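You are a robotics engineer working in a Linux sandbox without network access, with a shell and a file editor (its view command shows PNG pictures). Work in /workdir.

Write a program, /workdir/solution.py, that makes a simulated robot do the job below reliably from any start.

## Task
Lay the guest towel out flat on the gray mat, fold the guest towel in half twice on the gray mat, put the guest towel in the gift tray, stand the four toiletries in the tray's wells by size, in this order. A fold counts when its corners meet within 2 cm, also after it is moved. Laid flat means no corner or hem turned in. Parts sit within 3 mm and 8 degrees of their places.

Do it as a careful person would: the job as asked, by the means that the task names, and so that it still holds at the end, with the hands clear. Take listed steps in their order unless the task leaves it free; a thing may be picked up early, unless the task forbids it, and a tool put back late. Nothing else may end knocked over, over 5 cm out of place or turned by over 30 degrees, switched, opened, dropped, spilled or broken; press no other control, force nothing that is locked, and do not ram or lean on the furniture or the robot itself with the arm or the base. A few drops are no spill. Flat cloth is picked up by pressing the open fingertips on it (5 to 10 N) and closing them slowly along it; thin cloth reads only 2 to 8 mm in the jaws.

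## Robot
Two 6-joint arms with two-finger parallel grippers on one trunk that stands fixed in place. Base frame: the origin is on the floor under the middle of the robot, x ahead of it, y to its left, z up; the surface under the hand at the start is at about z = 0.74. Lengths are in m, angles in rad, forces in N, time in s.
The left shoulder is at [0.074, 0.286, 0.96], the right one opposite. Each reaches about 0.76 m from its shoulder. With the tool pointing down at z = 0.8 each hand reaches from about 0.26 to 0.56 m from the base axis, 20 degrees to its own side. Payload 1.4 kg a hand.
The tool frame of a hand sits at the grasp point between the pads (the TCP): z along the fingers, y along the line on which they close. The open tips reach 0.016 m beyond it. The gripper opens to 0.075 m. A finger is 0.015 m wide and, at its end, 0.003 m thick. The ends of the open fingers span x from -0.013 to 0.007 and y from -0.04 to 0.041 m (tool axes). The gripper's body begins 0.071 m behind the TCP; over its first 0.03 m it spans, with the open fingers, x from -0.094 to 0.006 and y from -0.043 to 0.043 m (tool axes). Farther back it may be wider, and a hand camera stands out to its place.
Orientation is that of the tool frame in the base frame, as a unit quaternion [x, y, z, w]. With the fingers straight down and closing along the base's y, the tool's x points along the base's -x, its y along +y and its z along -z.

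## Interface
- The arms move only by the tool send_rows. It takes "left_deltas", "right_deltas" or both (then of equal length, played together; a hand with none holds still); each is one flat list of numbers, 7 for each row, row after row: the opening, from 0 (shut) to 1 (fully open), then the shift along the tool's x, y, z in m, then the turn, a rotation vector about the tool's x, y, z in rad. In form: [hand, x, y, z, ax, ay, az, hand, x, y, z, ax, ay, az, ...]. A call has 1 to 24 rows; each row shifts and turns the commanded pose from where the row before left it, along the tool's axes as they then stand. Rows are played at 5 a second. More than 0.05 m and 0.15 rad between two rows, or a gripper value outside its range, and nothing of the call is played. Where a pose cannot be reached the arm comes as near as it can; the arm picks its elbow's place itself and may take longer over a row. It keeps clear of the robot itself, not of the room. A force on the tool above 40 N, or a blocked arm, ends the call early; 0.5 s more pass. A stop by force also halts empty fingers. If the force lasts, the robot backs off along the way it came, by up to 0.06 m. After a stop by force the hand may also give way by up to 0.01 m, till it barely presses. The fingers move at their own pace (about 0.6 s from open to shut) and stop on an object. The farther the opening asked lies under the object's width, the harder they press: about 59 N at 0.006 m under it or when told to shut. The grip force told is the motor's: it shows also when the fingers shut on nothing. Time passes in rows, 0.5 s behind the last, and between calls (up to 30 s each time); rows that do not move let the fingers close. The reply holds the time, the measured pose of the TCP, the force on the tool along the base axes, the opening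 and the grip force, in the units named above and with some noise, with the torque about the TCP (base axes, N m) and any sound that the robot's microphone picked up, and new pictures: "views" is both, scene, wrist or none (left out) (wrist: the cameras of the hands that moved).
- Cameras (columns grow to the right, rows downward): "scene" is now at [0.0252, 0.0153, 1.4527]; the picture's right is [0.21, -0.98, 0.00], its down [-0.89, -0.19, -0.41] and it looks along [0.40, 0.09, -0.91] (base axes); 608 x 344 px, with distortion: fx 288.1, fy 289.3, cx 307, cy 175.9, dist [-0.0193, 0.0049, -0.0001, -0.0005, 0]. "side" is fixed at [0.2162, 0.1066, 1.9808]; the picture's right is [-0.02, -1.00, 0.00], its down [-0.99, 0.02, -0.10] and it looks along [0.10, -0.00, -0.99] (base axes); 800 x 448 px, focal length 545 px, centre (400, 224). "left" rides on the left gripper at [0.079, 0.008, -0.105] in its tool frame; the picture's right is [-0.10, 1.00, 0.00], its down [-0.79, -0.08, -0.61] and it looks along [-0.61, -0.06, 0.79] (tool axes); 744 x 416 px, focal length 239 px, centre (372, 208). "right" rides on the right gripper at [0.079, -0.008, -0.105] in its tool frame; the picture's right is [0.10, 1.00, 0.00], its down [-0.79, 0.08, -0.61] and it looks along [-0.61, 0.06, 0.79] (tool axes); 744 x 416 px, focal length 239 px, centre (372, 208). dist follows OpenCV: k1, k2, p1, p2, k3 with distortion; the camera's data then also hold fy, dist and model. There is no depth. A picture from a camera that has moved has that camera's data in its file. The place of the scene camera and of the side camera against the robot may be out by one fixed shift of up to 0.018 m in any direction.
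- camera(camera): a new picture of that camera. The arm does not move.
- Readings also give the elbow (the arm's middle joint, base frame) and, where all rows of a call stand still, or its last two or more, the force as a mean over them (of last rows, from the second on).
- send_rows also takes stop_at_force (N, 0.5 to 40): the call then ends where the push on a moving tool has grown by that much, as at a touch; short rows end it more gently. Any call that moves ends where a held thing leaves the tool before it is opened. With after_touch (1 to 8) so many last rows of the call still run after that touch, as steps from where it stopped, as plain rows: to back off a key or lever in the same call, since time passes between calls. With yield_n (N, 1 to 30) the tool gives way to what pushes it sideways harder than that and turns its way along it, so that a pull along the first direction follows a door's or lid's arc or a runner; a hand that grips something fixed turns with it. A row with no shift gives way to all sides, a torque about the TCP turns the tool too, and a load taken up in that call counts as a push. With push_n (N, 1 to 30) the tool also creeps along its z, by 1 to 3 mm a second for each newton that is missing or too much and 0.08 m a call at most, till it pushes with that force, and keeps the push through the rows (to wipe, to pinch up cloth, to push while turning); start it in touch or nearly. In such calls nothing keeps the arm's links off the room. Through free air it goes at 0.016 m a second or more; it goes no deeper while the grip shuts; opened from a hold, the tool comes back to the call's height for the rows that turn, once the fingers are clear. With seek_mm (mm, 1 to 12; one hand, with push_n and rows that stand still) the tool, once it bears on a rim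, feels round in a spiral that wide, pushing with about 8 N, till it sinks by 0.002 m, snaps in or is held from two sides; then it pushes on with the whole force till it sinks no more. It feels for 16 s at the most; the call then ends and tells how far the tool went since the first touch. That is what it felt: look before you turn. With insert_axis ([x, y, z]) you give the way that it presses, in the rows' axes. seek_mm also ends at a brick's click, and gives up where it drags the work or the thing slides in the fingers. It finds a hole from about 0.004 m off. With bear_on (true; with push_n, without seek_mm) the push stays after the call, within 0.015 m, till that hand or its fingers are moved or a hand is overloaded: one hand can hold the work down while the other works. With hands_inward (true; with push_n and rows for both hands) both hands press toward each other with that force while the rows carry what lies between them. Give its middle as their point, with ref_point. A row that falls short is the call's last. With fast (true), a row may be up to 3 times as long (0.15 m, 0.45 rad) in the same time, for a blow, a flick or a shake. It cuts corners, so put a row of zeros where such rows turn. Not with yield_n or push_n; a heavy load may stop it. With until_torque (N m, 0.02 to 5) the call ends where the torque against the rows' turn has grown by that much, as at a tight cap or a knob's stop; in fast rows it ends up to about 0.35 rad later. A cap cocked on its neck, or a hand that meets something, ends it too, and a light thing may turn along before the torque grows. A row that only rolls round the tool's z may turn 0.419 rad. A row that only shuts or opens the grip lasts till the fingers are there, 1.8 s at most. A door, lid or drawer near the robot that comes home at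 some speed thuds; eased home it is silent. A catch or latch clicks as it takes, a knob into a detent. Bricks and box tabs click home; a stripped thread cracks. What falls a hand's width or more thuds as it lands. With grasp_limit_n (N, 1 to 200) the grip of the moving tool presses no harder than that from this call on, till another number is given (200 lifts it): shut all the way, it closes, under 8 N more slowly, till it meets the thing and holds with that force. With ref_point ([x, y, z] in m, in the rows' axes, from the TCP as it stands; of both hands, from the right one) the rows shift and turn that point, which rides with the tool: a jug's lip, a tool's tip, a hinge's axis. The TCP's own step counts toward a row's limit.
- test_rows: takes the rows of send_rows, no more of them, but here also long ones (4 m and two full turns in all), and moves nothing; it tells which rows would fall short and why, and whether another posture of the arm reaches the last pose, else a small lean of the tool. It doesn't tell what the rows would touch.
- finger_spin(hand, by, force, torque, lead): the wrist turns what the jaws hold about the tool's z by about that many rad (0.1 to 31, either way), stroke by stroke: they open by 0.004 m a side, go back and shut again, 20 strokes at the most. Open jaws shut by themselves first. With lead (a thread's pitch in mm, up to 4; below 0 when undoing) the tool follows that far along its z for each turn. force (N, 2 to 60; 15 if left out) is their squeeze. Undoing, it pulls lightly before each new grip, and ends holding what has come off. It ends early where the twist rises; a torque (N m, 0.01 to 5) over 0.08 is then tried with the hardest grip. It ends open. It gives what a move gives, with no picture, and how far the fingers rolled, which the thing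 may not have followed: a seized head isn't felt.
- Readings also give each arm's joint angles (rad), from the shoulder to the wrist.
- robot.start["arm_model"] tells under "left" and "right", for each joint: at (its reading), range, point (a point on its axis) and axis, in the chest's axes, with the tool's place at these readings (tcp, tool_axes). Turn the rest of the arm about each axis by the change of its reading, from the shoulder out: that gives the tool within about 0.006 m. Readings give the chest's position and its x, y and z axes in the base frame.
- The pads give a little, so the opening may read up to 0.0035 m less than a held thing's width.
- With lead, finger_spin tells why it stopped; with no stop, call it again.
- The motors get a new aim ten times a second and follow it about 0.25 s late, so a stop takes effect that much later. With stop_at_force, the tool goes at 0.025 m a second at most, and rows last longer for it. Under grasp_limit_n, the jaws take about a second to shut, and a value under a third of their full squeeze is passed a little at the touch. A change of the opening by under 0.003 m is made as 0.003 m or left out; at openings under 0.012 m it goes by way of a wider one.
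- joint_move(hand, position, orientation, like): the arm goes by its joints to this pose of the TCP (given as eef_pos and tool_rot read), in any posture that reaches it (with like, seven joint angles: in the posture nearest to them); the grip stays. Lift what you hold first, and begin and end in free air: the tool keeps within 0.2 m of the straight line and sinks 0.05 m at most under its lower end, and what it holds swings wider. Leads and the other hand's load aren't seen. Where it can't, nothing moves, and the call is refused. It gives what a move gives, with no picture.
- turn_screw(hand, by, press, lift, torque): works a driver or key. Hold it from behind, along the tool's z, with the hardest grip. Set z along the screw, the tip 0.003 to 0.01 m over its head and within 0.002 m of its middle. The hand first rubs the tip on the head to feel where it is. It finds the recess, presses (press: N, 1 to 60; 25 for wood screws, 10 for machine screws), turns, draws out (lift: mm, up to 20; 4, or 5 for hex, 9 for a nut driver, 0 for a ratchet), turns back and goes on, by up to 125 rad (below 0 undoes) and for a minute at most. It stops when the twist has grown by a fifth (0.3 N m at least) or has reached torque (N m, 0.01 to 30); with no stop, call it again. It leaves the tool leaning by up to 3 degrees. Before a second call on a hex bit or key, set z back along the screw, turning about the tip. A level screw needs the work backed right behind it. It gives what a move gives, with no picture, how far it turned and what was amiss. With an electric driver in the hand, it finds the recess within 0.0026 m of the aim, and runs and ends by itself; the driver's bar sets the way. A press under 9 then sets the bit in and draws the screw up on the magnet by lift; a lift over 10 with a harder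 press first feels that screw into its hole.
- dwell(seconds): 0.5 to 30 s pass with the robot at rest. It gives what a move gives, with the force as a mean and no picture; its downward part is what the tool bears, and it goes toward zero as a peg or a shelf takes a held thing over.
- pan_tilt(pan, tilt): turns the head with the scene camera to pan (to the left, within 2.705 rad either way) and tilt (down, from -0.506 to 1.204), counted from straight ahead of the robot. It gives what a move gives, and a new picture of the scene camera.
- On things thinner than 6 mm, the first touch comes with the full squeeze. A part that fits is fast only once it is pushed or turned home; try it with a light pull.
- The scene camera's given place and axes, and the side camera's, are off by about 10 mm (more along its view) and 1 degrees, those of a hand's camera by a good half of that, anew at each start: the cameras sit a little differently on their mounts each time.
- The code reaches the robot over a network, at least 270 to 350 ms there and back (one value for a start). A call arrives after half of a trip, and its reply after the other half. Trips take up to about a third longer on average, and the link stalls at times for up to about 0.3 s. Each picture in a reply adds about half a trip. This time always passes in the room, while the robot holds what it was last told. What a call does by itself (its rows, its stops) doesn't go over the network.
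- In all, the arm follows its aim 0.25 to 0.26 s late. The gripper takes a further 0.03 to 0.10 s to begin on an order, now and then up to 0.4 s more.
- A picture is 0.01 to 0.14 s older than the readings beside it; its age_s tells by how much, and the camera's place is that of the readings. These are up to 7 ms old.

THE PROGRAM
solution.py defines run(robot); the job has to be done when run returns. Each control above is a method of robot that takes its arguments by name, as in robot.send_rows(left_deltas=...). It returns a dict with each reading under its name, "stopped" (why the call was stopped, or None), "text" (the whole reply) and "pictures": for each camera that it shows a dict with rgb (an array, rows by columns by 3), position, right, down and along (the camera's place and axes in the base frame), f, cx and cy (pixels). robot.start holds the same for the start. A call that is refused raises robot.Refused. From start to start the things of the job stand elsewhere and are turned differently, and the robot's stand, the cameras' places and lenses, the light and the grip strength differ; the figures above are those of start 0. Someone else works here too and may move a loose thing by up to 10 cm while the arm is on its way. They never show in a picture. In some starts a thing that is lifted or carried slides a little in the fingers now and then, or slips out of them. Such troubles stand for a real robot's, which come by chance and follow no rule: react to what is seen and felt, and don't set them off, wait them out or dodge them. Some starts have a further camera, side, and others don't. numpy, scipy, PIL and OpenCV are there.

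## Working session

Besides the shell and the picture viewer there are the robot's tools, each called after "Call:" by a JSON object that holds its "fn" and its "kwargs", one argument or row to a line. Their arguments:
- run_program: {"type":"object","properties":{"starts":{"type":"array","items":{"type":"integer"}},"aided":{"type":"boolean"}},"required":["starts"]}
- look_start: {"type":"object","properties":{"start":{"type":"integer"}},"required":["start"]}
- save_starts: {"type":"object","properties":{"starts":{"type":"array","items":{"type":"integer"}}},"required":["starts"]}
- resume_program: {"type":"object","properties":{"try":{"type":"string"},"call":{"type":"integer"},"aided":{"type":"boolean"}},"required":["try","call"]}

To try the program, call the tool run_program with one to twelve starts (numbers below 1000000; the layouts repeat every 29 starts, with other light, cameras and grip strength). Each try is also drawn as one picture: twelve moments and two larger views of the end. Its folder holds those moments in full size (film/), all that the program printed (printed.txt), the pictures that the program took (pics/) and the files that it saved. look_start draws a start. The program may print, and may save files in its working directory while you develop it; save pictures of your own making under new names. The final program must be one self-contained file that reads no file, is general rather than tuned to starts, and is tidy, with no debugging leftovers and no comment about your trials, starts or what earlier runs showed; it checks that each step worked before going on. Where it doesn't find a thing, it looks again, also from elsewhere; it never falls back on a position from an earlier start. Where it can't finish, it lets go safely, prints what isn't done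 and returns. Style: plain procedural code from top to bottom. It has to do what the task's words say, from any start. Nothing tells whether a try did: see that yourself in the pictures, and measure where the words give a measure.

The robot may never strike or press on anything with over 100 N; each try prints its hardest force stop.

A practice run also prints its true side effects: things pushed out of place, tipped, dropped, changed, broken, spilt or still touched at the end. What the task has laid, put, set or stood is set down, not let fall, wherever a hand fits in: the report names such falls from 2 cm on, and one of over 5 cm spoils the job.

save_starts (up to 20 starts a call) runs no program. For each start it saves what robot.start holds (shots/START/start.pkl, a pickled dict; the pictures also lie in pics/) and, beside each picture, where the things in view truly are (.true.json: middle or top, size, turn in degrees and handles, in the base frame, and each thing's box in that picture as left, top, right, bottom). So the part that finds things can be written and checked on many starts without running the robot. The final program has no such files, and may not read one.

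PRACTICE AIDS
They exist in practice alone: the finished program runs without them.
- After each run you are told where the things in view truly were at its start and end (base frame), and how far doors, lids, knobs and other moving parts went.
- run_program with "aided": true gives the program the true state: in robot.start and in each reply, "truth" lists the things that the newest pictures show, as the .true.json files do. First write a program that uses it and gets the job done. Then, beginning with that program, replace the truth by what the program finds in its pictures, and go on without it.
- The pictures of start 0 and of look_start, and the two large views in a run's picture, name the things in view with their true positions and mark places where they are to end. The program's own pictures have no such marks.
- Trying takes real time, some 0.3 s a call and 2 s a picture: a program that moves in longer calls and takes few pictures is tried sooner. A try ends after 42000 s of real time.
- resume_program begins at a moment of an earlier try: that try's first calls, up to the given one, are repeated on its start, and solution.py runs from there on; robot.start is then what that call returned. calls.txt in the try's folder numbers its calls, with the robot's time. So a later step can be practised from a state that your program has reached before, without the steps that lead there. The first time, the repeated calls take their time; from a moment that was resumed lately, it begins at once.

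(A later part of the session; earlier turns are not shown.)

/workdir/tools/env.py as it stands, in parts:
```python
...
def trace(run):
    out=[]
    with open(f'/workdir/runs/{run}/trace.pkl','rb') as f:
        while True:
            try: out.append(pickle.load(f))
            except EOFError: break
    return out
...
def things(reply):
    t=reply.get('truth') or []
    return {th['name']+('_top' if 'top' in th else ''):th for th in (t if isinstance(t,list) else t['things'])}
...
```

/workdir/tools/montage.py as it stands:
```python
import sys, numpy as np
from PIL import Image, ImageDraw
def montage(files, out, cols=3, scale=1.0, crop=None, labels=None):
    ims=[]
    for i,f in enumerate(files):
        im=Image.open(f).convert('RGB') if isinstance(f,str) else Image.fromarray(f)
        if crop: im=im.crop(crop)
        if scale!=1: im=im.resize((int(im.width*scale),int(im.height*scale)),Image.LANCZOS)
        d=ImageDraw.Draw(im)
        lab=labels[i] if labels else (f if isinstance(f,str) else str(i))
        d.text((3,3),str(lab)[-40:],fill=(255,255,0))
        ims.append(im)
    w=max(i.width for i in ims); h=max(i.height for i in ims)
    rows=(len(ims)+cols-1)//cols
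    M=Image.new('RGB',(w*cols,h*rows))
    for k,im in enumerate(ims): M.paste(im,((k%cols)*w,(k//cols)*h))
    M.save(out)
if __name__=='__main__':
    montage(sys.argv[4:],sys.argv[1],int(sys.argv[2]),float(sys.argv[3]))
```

```bash
cd /workdir && python tools/f2.py 018 fold1,fold2; python tmp/w2.py; python tmp/w1.py; python - <<'E'
import sys; sys.path.insert(0,'tools')
from env import *
tr=trace('019_start275'); print(things(tr[-1]['reply'])['guest towel'])
E
for s in 121 173 240 273 339 22 53; do head -1 runs/018_start$s/log.txt; grep -m1 depth runs/018_start$s/log.txt | cut -c1-200; done 2>/dev/null | grep depth
```

```text
22 end 'from2': 0.035 real 1494
   fold1  (+18.4 +1.2 0.2) (+18.7 +1.8 1.4) (-17.8 -1.0 1.7) (-19.2 -2.1 0.2) top 0.762
   fold2  (-0.4 +0.2 0.2) (+0.0 +0.7 1.5) (+1.1 -0.2 1.4) (-0.8 -0.7 2.2) top 0.791
71 end 'from2': 0.065 real 1192
   fold1  (+18.0 -0.6 0.2) (+18.5 -1.1 1.3) (-17.6 +1.3 0.9) (-18.8 +0.4 0.2) top 0.762
   fold2  (-1.2 +0.9 0.2) (-0.8 +0.5 1.3) (+1.5 -0.5 0.7) (+0.6 -1.0 2.4) top 0.777
173 end 'from2': 0.065 real 1471
   fold1  (+17.6 -1.7 0.3) (+19.0 -2.6 1.4) (-16.7 +3.8 0.6) (-19.9 +0.6 0.2) top 0.766
   fold2  (-1.0 +1.6 0.3) (+0.2 +0.7 0.4) (+1.3 +0.5 0.6) (-0.5 -2.7 4.9) top 0.79
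176 end 'from2': 0.035 real 1264
   fold1  (+18.5 -0.6 0.2) (+18.7 -0.2 1.9) (-18.0 +1.5 0.9) (-19.2 -0.7 0.2) top 0.76
   fold2  (-0.8 +0.4 0.2) (-0.5 +1.1 1.1) (+1.0 +0.4 1.2) (+0.2 -1.8 3.5) top 0.778
339 end 'from2': 0.065 real 1490
   fold1  (+18.2 +1.1 0.2) (+18.8 -0.2 2.0) (-17.7 +0.8 1.4) (-19.2 -1.6 0.2) top 0.761
   fold2  (-0.9 +1.6 0.2) (-0.0 +0.7 1.6) (+1.4 -0.5 1.5) (-0.4 -1.9 2.9) top 0.784
018 173   hove h4.9 far3.6 W 21.1/21.2 side 5.5 drag [ 0.6 -0.2] over h2.6 far4.2 W 20.7/20.1 side 6.3 drag [2.3 0.2] | 3-2 [ 1.1 -0.1] t-b [ 1.  -4.2]
018 176   hove h5.0 far2.6 W 20.5/20.6 side 3.2 drag [-0.9  0.4] over h2.7 far4.1 W 19.8/20.7 side 3.9 drag [0.1 1.3] | 3-2 [ 1.5 -0.7] t-b [ 1.  -2.2]
018 22    hove h5.5 far3.4 W 20.2/20.0 side 3.5 drag [-0.4  0.3] over h2.8 far3.9 W 20.6/20.4 side 4.1 drag [0.4 0.8] | 3-2 [ 1. -1.] t-b [-0.5 -0.9]
018 339   hove h4.9 far4.2 W 20.2/19.5 side 6.4 drag [0.  0.3] over h2.7 far4.8 W 20.6/19.8 side 7.5 drag [1.  1.7] | 3-2 [ 1.4 -1.2] t-b [ 0.4 -3.5]
018 71    hove h4.7 far2.3 W 19.6/19.4 side 6.1 drag [-0.3 -0.2] over h2.7 far2.5 W 19.5/19.4 side 7.2 drag [0.8 0.3] | 3-2 [ 2.3 -0.9] t-b [ 1.9 -1.8]
019 111   hove h5.0 far5.8 W 20.9/21.0 side 4.3 drag [ 0.4 -0.1] over h2.7 far6.8 W 20.4/20.2 side 5.3 drag [2.6 0.9] | 3-2 [ 2.1 -1.3] t-b [ 1.5 -3.7]
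019 191   hove h5.0 far4.8 W 20.1/19.9 side 5.1 drag [-0.8  0.1] over h2.7 far4.7 W 19.7/19.5 side 5.8 drag [-0.3  0.8] | 3-2 [ 0.8 -0.4] t-b [ 0.4 -3. ]
019 275   hove h5.0 far5.0 W 20.4/20.9 side 2.9 drag [ 0.1 -0.2] over h2.6 far6.1 W 20.3/20.9 side 4.7 drag [1.2 1.3] | 3-2 [ 0.7 -0.4] t-b [-1.1 -1.3]
019 369   hove h4.8 far9.8 W 20.8/23.9 side -0.5 drag [ 1.4 -0.1] over h2.6 far11.6 W 21.3/25.0 side -0.6 drag [ 3.4 -0.8] | 3-2 [-2.5  3.6] t-b [-4.9  0.5]
018 121  r  hove 14.1(7.8) hove 13.2(4.5) over 13.8(2.4) pinn 13.5(2.0) open 13.9(4.1) gap [1.  1.2 1. ]
018 121  l  hove 13.0(7.5) hove 13.2(4.4) over 13.2(4.8) pinn 13.1(4.7) open 13.0(6.1) gap [-0.3  0.4  1.4]
018 173  r  hove 13.2(7.3) hove 9.8(4.0) over 11.7(3.2) pinn 12.2(3.1) open 13.8(7.0) gap [3.2 3.2 0.4]
018 173  l  hove 13.1(8.3) hove 14.4(4.9) over 13.6(2.7) pinn 13.6(2.3) open 13.5(3.0) gap [-0.9  1.4  1.1]
018 176  r  hove 13.1(7.4) hove 11.6(4.1) over 12.0(2.5) pinn 11.7(2.2) open 13.9(5.5) gap [2.2 1.2 0.7]
018 176  l  hove 12.9(6.8) hove 13.7(4.4) over 13.0(3.0) pinn 12.8(2.7) open 13.9(4.1) gap [0.4 0.2 1.7]
018 22   r  hove 13.5(7.6) hove 11.6(4.5) over 11.8(2.5) pinn 11.7(2.6) open 13.1(5.0) gap [1.1 1.4 1.5]
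018 22   l  hove 13.1(8.4) hove 13.3(4.5) over 12.9(3.8) pinn 12.8(3.6) open 13.6(5.6) gap [0.6 0.2 1.2]
018 294  r  hove 14.4(8.9) hove 13.0(4.9) over 13.4(4.0) pinn 13.1(3.5) open 13.3(4.5) gap [-1.1  0.4  1.3]
018 294  l  hove 13.3(7.8) hove 13.7(4.7) over 13.3(4.9) pinn 13.2(5.0) open 13.1(6.0) gap [-0.9  0.   1.3]
018 339  r  hove 13.3(8.2) hove 11.4(4.6) over 11.8(2.3) pinn 11.6(2.2) open 13.8(5.8) gap [2.4 1.5 1.2]
018 339  l  hove 13.1(7.5) hove 13.5(4.3) over 13.3(4.2) pinn 13.2(3.8) open 13.2(4.8) gap [-1.3  0.6  1.8]
018 71   r  hove 13.6(8.3) hove 12.6(4.1) over 12.5(2.4) pinn 12.2(2.3) open 13.3(4.8) gap [0.9 1.2 0.7]
018 71   l  hove 12.9(7.3) hove 13.2(4.3) over 12.9(3.6) pinn 12.6(3.2) open 13.0(4.4) gap [-0.5  0.5  1.1]
019 111  r  hove 14.2(8.9) hove 11.6(6.5) over 12.4(4.8) pinn 12.0(4.8) open 13.9(6.8) gap [2.  1.9 1.4]
019 111  l  hove 13.2(8.2) hove 13.4(6.6) over 13.4(5.4) pinn 13.2(5.2) open 13.3(4.8) gap [-0.9  1.5  1. ]
019 118  r  hove 14.5(10.0) hove 13.2(7.0) over 13.0(4.9) pinn 12.8(4.6) open 13.3(4.8) gap [0.3 0.1 0.7]
019 118  l  hove 13.8(8.8) hove 13.5(6.5) over 13.2(4.9) pinn 13.2(4.9) open 13.5(4.3) gap [-0.1 -0.6  1.5]
019 149  r  hove 14.0(10.0) hove 12.9(5.9) over 13.4(5.0) pinn 13.1(4.3) open 13.2(4.4) gap [0.1 0.4 1.7]
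019 149  l  hove 15.3(9.5) hove 13.5(6.3) over 13.2(4.8) pinn 13.2(4.8) open 13.4(4.6) gap [-0.3 -0.5  1.7]
019 191  r  hove 13.6(9.0) hove 11.7(6.7) over 11.5(4.8) pinn 11.3(4.8) open 13.7(7.3) gap [2.6 1.6 0.1]
019 191  l  hove 13.2(9.2) hove 13.4(6.8) over 13.0(5.3) pinn 13.0(5.1) open 13.2(5.0) gap [-0.3  0.8  0.5]
019 209  r  hove 13.3(8.6) hove 12.8(6.8) over 12.0(6.0) pinn 11.7(5.7) open 12.8(4.9) gap [-1.1 -1.2  1.6]
019 209  l  hove 12.9(8.1) hove 13.2(6.6) over 12.7(7.1) pinn 12.5(6.9) open 13.6(7.8) gap [ 0.5 -0.3  1.2]
019 275  r  hove 13.2(8.6) hove 12.2(6.3) over 11.9(5.7) pinn 11.7(5.7) open 12.8(4.8) gap [-0.9 -0.3  1.4]
019 275  l  hove 12.7(7.4) hove 12.9(6.9) over 12.1(6.6) pinn 11.8(6.5) open 12.8(5.8) gap [-2.5  0.5  1.5]
019 309  r  hove 13.3(9.7) hove 12.6(6.2) over 12.8(4.5) pinn 12.6(4.6) open 9.6(4.8) gap [1.  0.4 0.6]
019 309  l  hove 13.7(9.4) hove 13.3(6.5) over 12.8(7.1) pinn 12.6(6.8) open 12.9(6.9) gap [-3.4 -0.1  3.2]
019 341  r  hove 13.8(9.2) hove 12.9(7.1) over 12.4(4.4) pinn 12.3(4.0) open 13.4(4.6) gap [ 0.6 -0.1  2.1]
019 341  l  hove 12.9(7.7) hove 13.1(6.4) over 12.9(7.5) pinn 12.8(7.6) open 13.0(7.7) gap [-0.3 -0.1  1.2]
019 369  r  hove 13.2(7.9) hove 12.1(6.4) over 12.2(4.9) pinn 12.0(4.9) open 12.3(6.2) gap [-6.3  0.6  1.3]
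019 369  l  hove 14.1(9.5) hove 13.7(6.5) over 13.2(7.0) pinn 13.2(7.0) open 12.7(5.7) gap [-8.5  0.8  1.6]
019 86   r  hove 10.0(6.6) hove 13.5(6.6) over 13.0(6.4) pinn nan(5.5) open 8.4(4.9) gap [-1.2 -0.1  1.1]
019 86   l  hove 15.0(9.4) hove 13.5(6.2) over 13.2(6.1) pinn 13.1(5.9) open 13.2(5.5) gap [ 0.  -1.   0.6]
{'name': 'guest towel', 'centre': [0.471, 0.033, 0.772], 'corners': [[0.381, 0.088, 0.774], [0.374, -0.025, 0.759], [0.553, -0.035, 0.786], [0.558, 0.094, 0.779]], 'top_z': 0.796, 'own_corners': [[0.535, 0.006, 0.758], [0.562, -0.003, 0.758], [0.562, -0.013, 0.761], [0.553, -0.035, 0.786]], 'lies_open': 0.26}
[0] {'mode': 0, 'far': 0.08, 'height': 0.1, 'glide': 0.012, 'from2': 0.05, 'from3': 0.04, 'depth2': 0.035, 'depth3': 0.045, 'high2': 0.06, 'cant': 0.8, 'short2': 0.0}
[0] {'mode': 0, 'far': 0.08, 'height': 0.1, 'glide': 0.012, 'from2': 0.05, 'from3': 0.04, 'depth2': 0.035, 'depth3': 0.045, 'high2': 0.06, 'cant': 0.8, 'short2': 0.0}
[0] {'mode': 1, 'far': 0.08, 'height': 0.1, 'glide': 0.012, 'from2': 0.065, 'from3': 0.04, 'depth2': 0.035, 'depth3': 0.045, 'high2': 0.06, 'cant': 0.8, 'short2': 0.0}
[0] {'mode': 1, 'far': 0.08, 'height': 0.1, 'glide': 0.012, 'from2': 0.065, 'from3': 0.04, 'depth2': 0.035, 'depth3': 0.045, 'high2': 0.06, 'cant': 0.8, 'short2': 0.0}
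[0] {'mode': 0, 'far': 0.12, 'height': 0.1, 'glide': 0.012, 'from2': 0.065, 'from3': 0.04, 'depth2': 0.035, 'depth3': 0.045, 'high2': 0.11, 'cant': 0.5, 'short2': 0.0}
[0] {'mode': 0, 'far': 0.12, 'height': 0.1, 'glide': 0.012, 'from2': 0.065, 'from3': 0.04, 'depth2': 0.035, 'depth3': 0.045, 'high2': 0.11, 'cant': 0.5, 'short2': 0.0}
[0] {'mode': 1, 'far': 0.12, 'height': 0.1, 'glide': 0.012, 'from2': 0.035, 'from3': 0.04, 'depth2': 0.035, 'depth3': 0.045, 'high2': 0.11, 'cant': 0.8, 'short2': 0.0}
[0] {'mode': 1, 'far': 0.12, 'height': 0.1, 'glide': 0.012, 'from2': 0.035, 'from3': 0.04, 'depth2': 0.035, 'depth3': 0.045, 'high2': 0.11, 'cant': 0.8, 'short2': 0.0}
[0] {'mode': 3, 'far': 0.12, 'height': 0.1, 'glide': 0.012, 'from2': 0.065, 'from3': 0.06, 'depth2': 0.035, 'depth3': 0.045, 'high2': 0.11, 'cant': 0.8, 'short2': 0.0}
[0] {'mode': 3, 'far': 0.12, 'height': 0.1, 'glide': 0.012, 'from2': 0.065, 'from3': 0.06, 'depth2': 0.035, 'depth3': 0.045, 'high2': 0.11, 'cant': 0.8, 'short2': 0.0}
[0] {'mode': 0, 'far': 0.04, 'height': 0.1, 'glide': 0.012, 'from2': 0.035, 'from3': 0.04, 'depth2': 0.035, 'depth3': 0.045, 'high2': 0.06, 'cant': 0.5, 'short2': 0.0}
[0] {'mode': 0, 'far': 0.04, 'height': 0.1, 'glide': 0.012, 'from2': 0.035, 'from3': 0.04, 'depth2': 0.035, 'depth3': 0.045, 'high2': 0.06, 'cant': 0.5, 'short2': 0.0}
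[0] {'mode': 1, 'far': 0.04, 'height': 0.1, 'glide': 0.012, 'from2': 0.05, 'from3': 0.04, 'depth2': 0.035, 'depth3': 0.045, 'high2': 0.06, 'cant': 0.5, 'short2': 0.0}
[0] {'mode': 1, 'far': 0.04, 'height': 0.1, 'glide': 0.012, 'from2': 0.05, 'from3': 0.04, 'depth2': 0.035, 'depth3': 0.045, 'high2': 0.06, 'cant': 0.5, 'short2': 0.0}
```

```bash
cd /workdir && ls runs/019_start86 && grep -h ' far ' runs/019_start*/log.txt | cut -c1-120 | head -40; sed -n 110,229p src/c_see.py
```

```text
calls.txt
film
film.png
log.txt
pics
printed.txt
solution.py
trace.pkl
[216] far right [0.399  0.2226] [0.3957 0.2301] [0.404 0.229]
[216] far left [0.4041 0.5993] [0.3953 0.6096] [0.396 0.605]
[218] far right [0.3957 0.2301] [0.3955 0.227 ] [0.403 0.23 ]
[218] far left [0.3953 0.6096] [0.3986 0.6139] [0.399 0.607]
[181] far right [0.4099 0.1341] [0.4182 0.1451] [0.421 0.148]
[181] far left [0.3976 0.5105] [0.3926 0.5237] [0.392 0.523]
[182] far right [0.4182 0.1451] [0.4205 0.1442] [0.421 0.148]
[182] far left [0.3926 0.5237] [0.3935 0.525 ] [0.392 0.523]
  #128 t=272.9 real=2696 send_rows {'left_deltas': 10, 'views': 'wrist'} l [0.5284, -0.0207, 0.7873] F[0.5, -0.9, 2.9] w
  #129 t=274.3 real=2717 send_rows {'left_deltas': 8, 'views': 'wrist'} l [0.5309, -0.021, 0.7911] F[-3.8, 2.0, 3.2] w0.
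  #130 t=276.1 real=2741 send_rows {'left_deltas': 7, 'views': 'wrist'} l [0.5289, -0.0197, 0.7905] F[-3.1, 3.5, 4.5] w0
  #131 t=277.8 real=2766 send_rows {'left_deltas': 6, 'views': 'wrist'} l [0.5288, -0.0187, 0.7914] F[-2.8, 1.4, 4.2] w0
  #132 t=279.5 real=2791 send_rows {'left_deltas': 5, 'views': 'wrist'} l [0.5313, -0.0192, 0.7932] F[-2.8, 2.6, 5.2] w0
  #133 t=281.3 real=2819 send_rows {'left_deltas': 4, 'views': 'wrist'} l [0.5316, -0.0184, 0.7934] F[-2.5, 2.0, 5.7] w0
  #134 t=282.6 real=2833 send_rows {'left_deltas': 3, 'views': 'wrist'} l [0.5316, -0.0171, 0.7943] F[-1.7, 1.8, 4.4] w0
  #136 t=285.2 real=2871 send_rows {'left_deltas': 4, 'views': 'wrist'} l [0.5314, -0.0166, 0.7945] F[-2.3, 2.0, 5.5] w0
  #137 t=286.5 real=2889 send_rows {'left_deltas': 3, 'views': 'wrist'} l [0.5314, -0.0165, 0.7948] F[0.6, -0.3, 2.7] w0
  #138 t=287.7 real=2904 send_rows {'left_deltas': 2, 'views': 'wrist'} l [0.5313, -0.0163, 0.795] F[-0.2, 0.8, 2.6] w0.
  #139 t=289.0 real=2919 send_rows {'left_deltas': 1, 'views': 'wrist'} l [0.5275, -0.0137, 0.7919] F[2.0, -1.7, -2.2] w
[183] far right [0.412 0.177] [0.4174 0.1822] [0.421 0.18 ]
[183] far left [0.4019 0.5468] [0.4073 0.5566] [0.407 0.556]
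[185] far right [0.4174 0.1822] [0.4158 0.1799] [0.421 0.18 ]
[185] far left [0.4073 0.5566] [0.4077 0.557 ] [0.407 0.556]
  #92 t=198.8 real=1781 send_rows {'right_deltas': 4, 'left_deltas': 4, 'views': 'wrist'} l [0.3919, 0.5417, 0.8333] F[0
[147] far right [0.4294 0.0887] [0.4269 0.0911] [0.434 0.094]
[147] far left [0.4457 0.4574] [0.448  0.4646] [0.456 0.468]
[149] far right [0.4269 0.0911] [0.43  0.089] [0.434 0.094]
[149] far left [0.448  0.4646] [0.452  0.4686] [0.459 0.469]
  #134 t=282.3 real=2811 send_rows {'left_deltas': 10, 'views': 'wrist'} l [0.5872, -0.0473, 0.8171] F[-14.8, 11.4, -3.0
  #135 t=283.7 real=2828 send_rows {'left_deltas': 4, 'views': 'wrist'} l [0.584, -0.0433, 0.8115] F[-17.4, 13.8, 0.2] w
[185] far right [0.439 0.104] [0.4299 0.1085] [0.432 0.11 ]
[185] far left [0.4402 0.4666] [0.4283 0.4815] [0.428 0.485]
[187] far right [0.4299 0.1085] [0.4298 0.1069] [0.432 0.11 ]
[187] far left [0.4283 0.4815] [0.4276 0.483 ] [0.428 0.485]
[178] far right [0.4096 0.1535] [0.405  0.1639] [0.41  0.169]
[178] far left [0.4117 0.5329] [0.3968 0.5403] [0.398 0.542]
[180] far right [0.405  0.1639] [0.4019 0.1654] [0.406 0.174]
[180] far left [0.3968 0.5403] [0.4059 0.5478] [0.406 0.548]
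[176] far right [0.4378 0.1314] [0.4434 0.1344] [0.447 0.137]
[176] far left [0.4209 0.5036] [0.4244 0.513 ] [0.432 0.512]
    return np.clip((value - low) / (high - low), 0, 1)


def with_colours(view):
    """Add lightness, red and yellow tint (zero on the mat), and what the camera's own hand hides."""
    level = np.log(cv2.GaussianBlur(view["rgb"].astype(np.float32), (0, 0), 0.7) + 6)
    light, red, yellow = level.mean(2), level[..., 0] - level[..., 1], level[..., 1] - level[..., 2]
    gray = (np.hypot(red, yellow) < 0.17) & (light >= np.median(light))
    guess = (np.median(red[gray]), np.median(yellow[gray])) if gray.any() else (0.0, 0.0)
    cast = state["cast"].get(view["name"], guess)
    red, yellow = red - cast[0], yellow - cast[1]
    hidden = np.zeros(light.shape, bool)
    if view["name"] in HANDS:
        p, R = view["tool"]
        body = np.array([[0.006, y, z] for y in (-0.05, 0.05) for z in (-0.058, -0.11)])
        for part in (finger_points(view["jaw"], 1), finger_points(view["jaw"], -1), body):
            hidden |= covered(view, p + part @ R.T)
        hidden = grown(hidden, 4)
    brown = ramp(red, 0.06, 0.16) * ramp(1.1 * red - yellow, -0.02, 0.06) * ramp(yellow, -0.02, 0.04)
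    maps = [light, 1.5 * np.clip(yellow, 0, 0.6), cv2.GaussianBlur(brown, (0, 0), 0.7)]
    return {**view, "light": light, "red": red, "yellow": yellow, "cast": cast, "hidden": hidden, "maps": maps}


def fingertip_pixels(rgb):
    value = cv2.GaussianBlur(rgb.astype(np.float32), (0, 0), 0.7).max(2)
    tips = []
    for x0, x1 in ((255, 365), (380, 490)):
        part = value[130:260, x0:x1]
        dark, light = np.percentile(part, [8, 80])
        labels, _ = ndimage.label(part < dark + min(0.45 * (light - dark), 35))
        foot = labels[-1][labels[-1] > 0]
        if not len(foot):
            return None
        ys, xs = np.nonzero(labels == np.bincount(foot).argmax())
        if ys.min() < 4:
            return None
        x = xs[ys <= ys.min() + 2].mean()
        line = ys.min() + np.linspace(-4, 4, 81)
        column = ndimage.map_coordinates(part, [line, np.full(81, x)], order=1)
        tips.append((x + x0, line[np.argmax(column < (column[0] + column[-1]) / 2)] + 130))
    return np.array(tips)


def mount_error(view):
    """How far a hand camera sits off its told place, as the open fingertips show it, or None."""
    pixels = fingertip_pixels(view["rgb"])
    if pixels is None:
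        return None
    p, R = view["told"]
    d = rays({**view, "R": R}, pixels)
    span = np.array([0.0, view["jaw"] + 0.0032, 0.0])
    depth = np.linalg.lstsq(np.column_stack([-d[0], d[1]]), span, rcond=None)[0]
    error = NEAR_TIP - p - depth @ d / 2
    return error if length(depth[1] * d[1] - depth[0] * d[0] - span) < 0.002 and length(error) < 0.035 else None


# ---------------------------------------------------------------- fitting outlines

def edge(points, tangents, falling, channel, shown=True):
    """Points of an outline; the picture's channel falls across it toward `falling`."""
    rows = np.zeros((len(points), 11))
    rows[:, :3], rows[:, 3:6], rows[:, 6:9], rows[:, 9], rows[:, 10] = points, tangents, falling, channel, shown
    return rows


def straight_edge(a, b, falling, channel, shown=True, count=24):
    return edge(a + np.outer(np.linspace(0.03, 0.97, count), b - a), unit(b - a), falling, channel, shown)


def find_edges(view, rows, window):
    """Look across an outline for the picture's edges: pixels, normals, offsets, trust and whether in view."""
    pixels = project(view, rows[:, :3])
    normals = unit(left_of(project(view, rows[:, :3] + 1e-3 * rows[:, 3:6]) - pixels))
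    normals *= np.sign(((project(view, rows[:, :3] + 1e-3 * rows[:, 6:9]) - pixels) * normals).sum(1))[:, None]
    along = np.arange(-window - 3, window + 3.1, 0.5)
    track = pixels[:, None] + normals[:, None] * along[:, None]
    blocked = sample(view["hidden"], track, 1.0) > 0
    profile = np.zeros(blocked.shape, np.float32)
    for channel in np.unique(rows[:, 9]).astype(int):
        profile[rows[:, 9] == channel] = sample(view["maps"][channel], track[rows[:, 9] == channel])
    blur = 1.5 + window / 8
    fall = -2.5 * blur * ndimage.gaussian_filter1d(profile, blur, axis=1, order=1)
    fall[ndimage.maximum_filter1d(blocked, int(5 * blur), axis=1)] = 0
    score = np.minimum(fall, 0.5 + 0.1 * fall) * np.exp(-0.7 * (along / window) ** 2)
    score[(fall < np.roll(fall, 1, 1)) | (fall < np.roll(fall, -1, 1))] = -1
    best = np.argmax(score[:, 4:-4], 1) + 4
    before, peak, after = (fall[np.arange(len(rows)), best + k] for k in (-1, 0, 1))
    offsets = along[best] + np.clip(0.25 * (before - after) / np.minimum(before - 2 * peak + after, -1e-6), -1, 1)
    in_view = rows[:, 10] * ~blocked[:, len(along) // 2] * ((rows[:, :3] - view["p"]) @ view["R"][:, 2] > 0.03)
    return pixels, normals, offsets, ramp(peak, 0.08, 0.3) * in_view, in_view


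def fit_outlines(sights, x, spread, windows, centre=None):
    """Fit parameters to pictures. A sight is (outline, indices it depends on); outline(x) gives (view, edge rows).

    Returns the parameters, and for each sight how many points are in view and how many lie on an edge."""
    x = np.array(x, float)
    centre = x.copy() if centre is None else centre
    for window in windows:
        slopes, offsets, trust, counts = [], [], [], []
        for outline, used in sights:
            view, rows = outline(x)
            pixels, normals, offset, weight, in_view = find_edges(view, rows, window)
            slope = np.zeros((len(rows), len(x)))
            for k in used:
                near_view, near_rows = outline(x + 1e-5 * (np.arange(len(x)) == k))
                slope[:, k] = ((project(near_view, near_rows[:, :3]) - pixels) * normals).sum(1) / 1e-5
            slopes.append(slope * (weight > 0)[:, None])
            offsets.append(offset)
            trust.append(weight)
            counts.append((in_view.sum(), (weight * (np.abs(offset) < 1.5)).sum()))
        J, offset, weight = np.vstack(slopes), np.concatenate(offsets), np.concatenate(trust)
        prior = np.diag((max(window / 2, 1.5) / np.asarray(spread)) ** 2)
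        change = np.zeros(len(x))
        for scale in (1.0, 0.6, 0.4, 0.3):
            w = weight / (1 + ((offset - J @ change) / (scale * window)) ** 2) ** 2
            change = np.linalg.solve(J.T @ (J * w[:, None]) + prior, J.T @ (w * offset) - prior @ (x - centre))
        x += change
    return x, np.array(counts)
```

```bash
cd /workdir && cat src/j_things.py; cat tools/undef.py tools/summ.py
```

```text
# ---------------------------------------------------------------- seeing the toiletries

# the body's radius and length; the cap's radius and lower end; the whole height; how deep the fingertips reach down;
# how high the foot's rounded edge shows
TOILETRIES = {"pot": (0.0253, 0.035, 0.0255, 0.035, 0.046, 0.022, 0.001),
              "tube": (0.0185, 0.049, 0.0175, 0.0515, 0.058, 0.028, 0.0),
              "vial": (0.0142, 0.043, 0.0108, 0.0525, 0.07, 0.04, 0.002),
              "balm": (0.0108, 0.044, 0.011, 0.045, 0.065, 0.03, 0.001)}


def own_colour(view, name):
    """How much each pixel looks like this toiletry's telling colour: gold, teal, dark red or pink."""
    red, yellow = view["red"], view["yellow"]
    if name == "pot":
        return ramp(yellow - red, 0.2, 0.42)
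    if name == "tube":
        return ramp(-red, 0.06, 0.18)
    reddish = ramp(red - yellow, 0.18, 0.42) * ramp(red + 0.5 * yellow, 0.08, 0.24)
    return reddish * ramp(red, 0.75, 0.55) if name == "balm" else reddish


def upright(axis):
    """Axes whose z is this axis."""
    return Rotation.align_vectors([axis], [UP])[0].as_matrix()


def thing_outline(name, eye):
    """Points and tangents of the edges that a toiletry shows to an eye, all in its own frame."""
    radius, shoulder, cap, neck, height, _, heel = TOILETRIES[name]
    parts, points, tangents = ((radius, heel, shoulder), (cap, neck, height)), [], []
    for r, z in ((radius, heel), (cap, neck), (cap, height)):
        out = ray(np.arange(0, 2 * np.pi, 0.002 / r))
        points.append(at(out * r, z))
        tangents.append(at(left_of(out), 0.0))
    for r, low, high in parts:
        heights = np.arange(low + 0.001, high, 0.002)
        for side in ray(heading(eye) + np.array([1, -1]) * np.arccos(min(r / length(eye[:2]), 1))):
            points.append(at(np.tile(side * r, (len(heights), 1)), heights))
            tangents.append(np.tile(UP, (len(heights), 1)))
    points, tangents = np.vstack(points), np.vstack(tangents)
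    sight = points[:, None] + unit(eye - points)[:, None] * np.arange(1, 40)[:, None] * 0.0015
    hidden = sum((length(sight[..., :2]) < r - 0.0003) & (sight[..., 2] > low) & (sight[..., 2] < high) for r, low, high in parts)
    return points[~hidden.any(1)], tangents[~hidden.any(1)]


def grain(layers, faint):
    """The edges in layers of a picture as two maps: the cosine and the sine of twice their direction."""
    dx, dy = (np.dstack([cv2.Sobel(layer, cv2.CV_32F, *order) / 8 for layer in layers]) for order in ((1, 0), (0, 1)))
    strength = length(np.dstack([dx, dy])) + 1e-6
    ridge = (strength / cv2.dilate(strength, np.ones((5, 5), np.uint8))) ** 2
    return np.dstack([(dy ** 2 - dx ** 2).sum(2), -2 * (dx * dy).sum(2)]) * (ridge / strength / np.hypot(strength, faint))[..., None]


def fit_thing(view, name, foot, axes, spread):
    """A toiletry's foot and axes as a picture tells, and how well its outline then lies on edges.

    The spread is that of its middle along its own axes, and of its tilts about the first two."""
    edges = grain([view["light"], 2 * view["red"], 2 * view["yellow"]], 0.04)
    edges += 0.6 * grain([cv2.GaussianBlur(own_colour(view, name), (0, 0), 0.8)], 0.15)
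    half, chance = UP * TOILETRIES[name][4] / 2, np.random.default_rng(0)
    mean, shape = np.zeros(5), np.diag(spread) * 1.3
    for count, blur in zip([5000, 2000] + [400] * 8, np.geomspace(2.0, 0.6, 10)):
        tried = mean + chance.normal(size=(count, 5)) @ shape.T * (np.arange(count) > 0)[:, None]
        turned = axes @ Rotation.from_rotvec(tried[:, 2:] @ np.eye(3, k=-1)).as_matrix()
        feet = foot + (tried[:, :3] + half) @ axes.T - turned @ half
        points, tangents = thing_outline(name, (view["p"] - feet[0]) @ turned[0])
        pixels = project(view, feet[:, None] + points @ turned.transpose(0, 2, 1))
        run = project(view, feet[0] + (points + tangents * 1e-3) @ turned[0].T) - pixels[0]
        twice = ray(2 * np.arctan2(run[:, 1], run[:, 0])) * length(run)[:, None] / length(run).sum()
        soft = cv2.GaussianBlur(edges, (0, 0), blur) * np.hypot(blur, 1)
        agrees = sum(sample(soft[..., k], pixels) @ twice[:, k] for k in range(2))
        best = tried[np.argsort(0.012 * ((tried / spread) ** 2).sum(1) - agrees)[:30]]
        mean, shape = best[:5].mean(0), np.linalg.cholesky(1.3 * np.cov(best.T) + 0.05 * shape @ shape.T)
    return feet[0], turned[0], agrees[0]


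def ground(xy):
    """The height of what a toiletry would rest on at this place."""
    return max([MAT_TOP] + [top for name, (pose, half, _, top) in state["solids"].items()
                            if name not in TOILETRIES and box_distance(in_frame(xy, pose), half) < 0])


def thing_pixels(view, name, foot, axes):
    """The pixels that show a toiletry's body, and those that show its cap."""
    radius, _, top_radius, neck, height = TOILETRIES[name][:5]
    ring = ray(np.arange(16) * np.pi / 8)
    body, cap = (covered(view, foot + np.vstack([at(ring * r, a), at(ring * r, b)]) @ axes.T)
                 for r, a, b in ((radius, 0.0, neck), (top_radius, neck, height)))
    return (body & ~cap, cap) if (view["p"] - foot) @ axes[:, 2] > neck else (body, cap & ~body)


def find_thing(view, name, middle, size):
    """The foot and axes of a toiletry that stands or lies around a place, or None."""
    radius, height = TOILETRIES[name][::4]
    own = (own_colour(view, name) * ~view["hidden"]).astype(np.float32)
    grid = plan_grid(0.004, middle - size, middle + size)
    blobs = ndimage.gaussian_filter(sample(own, project(view, at(grid, RIM))), 2)
    peaks = (blobs == ndimage.maximum_filter(blobs, 11)) & (blobs > 0.05)
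    best = 0.4, None
    for spot in grid[peaks][np.argsort(-blobs[peaks])[:3]]:
        pixel = project(view, at(spot, RIM))
        reach = int(0.06 * view["f"][0] / max((at(spot, RIM) - view["p"]) @ view["R"][:, 2], 0.08))

        def patch(image, times):
            return cv2.getRectSubPix(image.astype(np.float32), (2 * times * reach + 1,) * 2, tuple(np.round(pixel)))
        layers = [patch(image, 2) for image in (own, own, view["light"])]
        for axis in (UP, *at(ray(np.arange(24) * np.pi / 12), 0.0)):
            axes, level = upright(axis), ground(spot) + (height / 2 if axis[2] else radius)
            centre = on_level(view, np.round(pixel), level)
            body, cap = (patch(part, 1) > 0.5 for part in thing_pixels(view, name, centre - axis * height / 2, axes))
            coloured = {"pot": cap, "balm": body | cap}.get(name, body)
            contrast = (share(cap) - share(body)) * min(cap.sum(), body.sum(), 1)
            inside, around, shade = (cv2.filter2D(layer, -1, weights.astype(np.float32))[reach:-reach, reach:-reach]
                                     for layer, weights in zip(layers, (coloured, grown(body | cap, reach // 3), contrast)))
            fits = inside / (0.3 * coloured.sum() + 0.7 * around + 1)
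            score = fits * (1 + 0.4 * np.clip(shade, -1, 1)) * (1 + 0.15 * axis[2])
            if score.max() > best[0]:
                shift = np.array(np.unravel_index(score.argmax(), score.shape))[::-1] - reach
                best = score.max(), (on_level(view, np.round(pixel) + shift, level) - axis * height / 2, axes)
    state['score']=best[0]
    return best[1]


def note_thing(name, foot, axes):
    """Keep a toiletry's pose, and the room that it takes."""
    radius, height = TOILETRIES[name][::4]
    axis = axes[:, 2]
    middle, flat = foot + axis * height / 2, length(axis[:2])
    state["things"][name] = foot, axes
    state["solids"][name] = (np.append(middle[:2], heading(axis)), np.array([height / 2 * flat, 0.0]), radius,
                             middle[2] + height / 2 * abs(axis[2]) + radius * flat)


def without_things(view, names):
    """The picture with these toiletries blanked out."""
    parts = [part for name in names for part in thing_pixels(view, name, *state["things"][name])]
    return {**view, "hidden": view["hidden"] | grown(np.any(parts, 0), 2)} if parts else view
import ast,builtins
src=open('/workdir/solution.py').read(); t=ast.parse(src)
defined=set(dir(builtins)); funcs=set()
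for n in ast.walk(t):
    if isinstance(n,(ast.FunctionDef,ast.ClassDef)): defined.add(n.name); funcs.add(n.name)
    if isinstance(n,ast.Name) and isinstance(n.ctx,ast.Store): defined.add(n.id); n.id.isupper() and funcs.add(n.id)
    if isinstance(n,ast.arg): defined.add(n.arg)
    if isinstance(n,(ast.Import,ast.ImportFrom)):
        for a in n.names: defined.add((a.asname or a.name).split('.')[0])
used={n.id for n in ast.walk(t) if isinstance(n,ast.Name) and isinstance(n.ctx,ast.Load)}
print('undefined',used-defined,'unused',funcs-used)
import sys,re,glob,os,numpy as np
for d in sorted(glob.glob(f'/workdir/runs/{sys.argv[1]}_start*'),key=lambda s:int(s.split('start')[-1])):
    out=[]
    for l in open(d+'/log.txt'):
        m=re.match(r'\[(\d+)\] ([\w ]+?) TOWEL (\[\[.*\]\]) open ([\d.]+)',l)
        if m:
            c=np.array(eval(m.group(3))); t=m.group(2)
            if t.startswith('look'): out.append(f'L{float(m.group(4))*100:.0f}')
            elif t in('hung1','seesaw','shaken','hung2'): out.append(f'{t[0]+t[-1]}:{np.linalg.norm(c[0]-c[3])*100:.0f}')
            elif t=='fold1': 
                e=sorted(np.linalg.norm((c-np.roll(c,-1,0))[:,:2],axis=1))[:2]; out.append('F1 %.1f %.1f'%(e[0]*100,e[1]*100))
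            elif t in('fold2','moved'): out.append('%s %.1f/%.1f'%(t,*[100*np.linalg.norm((c[:,None]-c)[...,:k],axis=-1).max() for k in(2,3)]))
        elif re.match(r'\[\d+\] closed',l): out.append(l.split()[2][0]+'%.1f'%(float(re.search(r'\] ([\d.]+) \[',l).group(1))*1000))
        elif re.match(r'\[\d+\] pair',l): out.append('('+l.split()[2]+')')
        elif re.match(r'\[\d+\] (MISS|FLAT)',l): out.append(l.split()[1])
        elif 'passed its limit' in l: out.append('FORCE'+l.split()[0])
    print(os.path.basename(d)[9:],'v%d'%(int(d.split('start')[-1])//29%12),' '.join(out))
```

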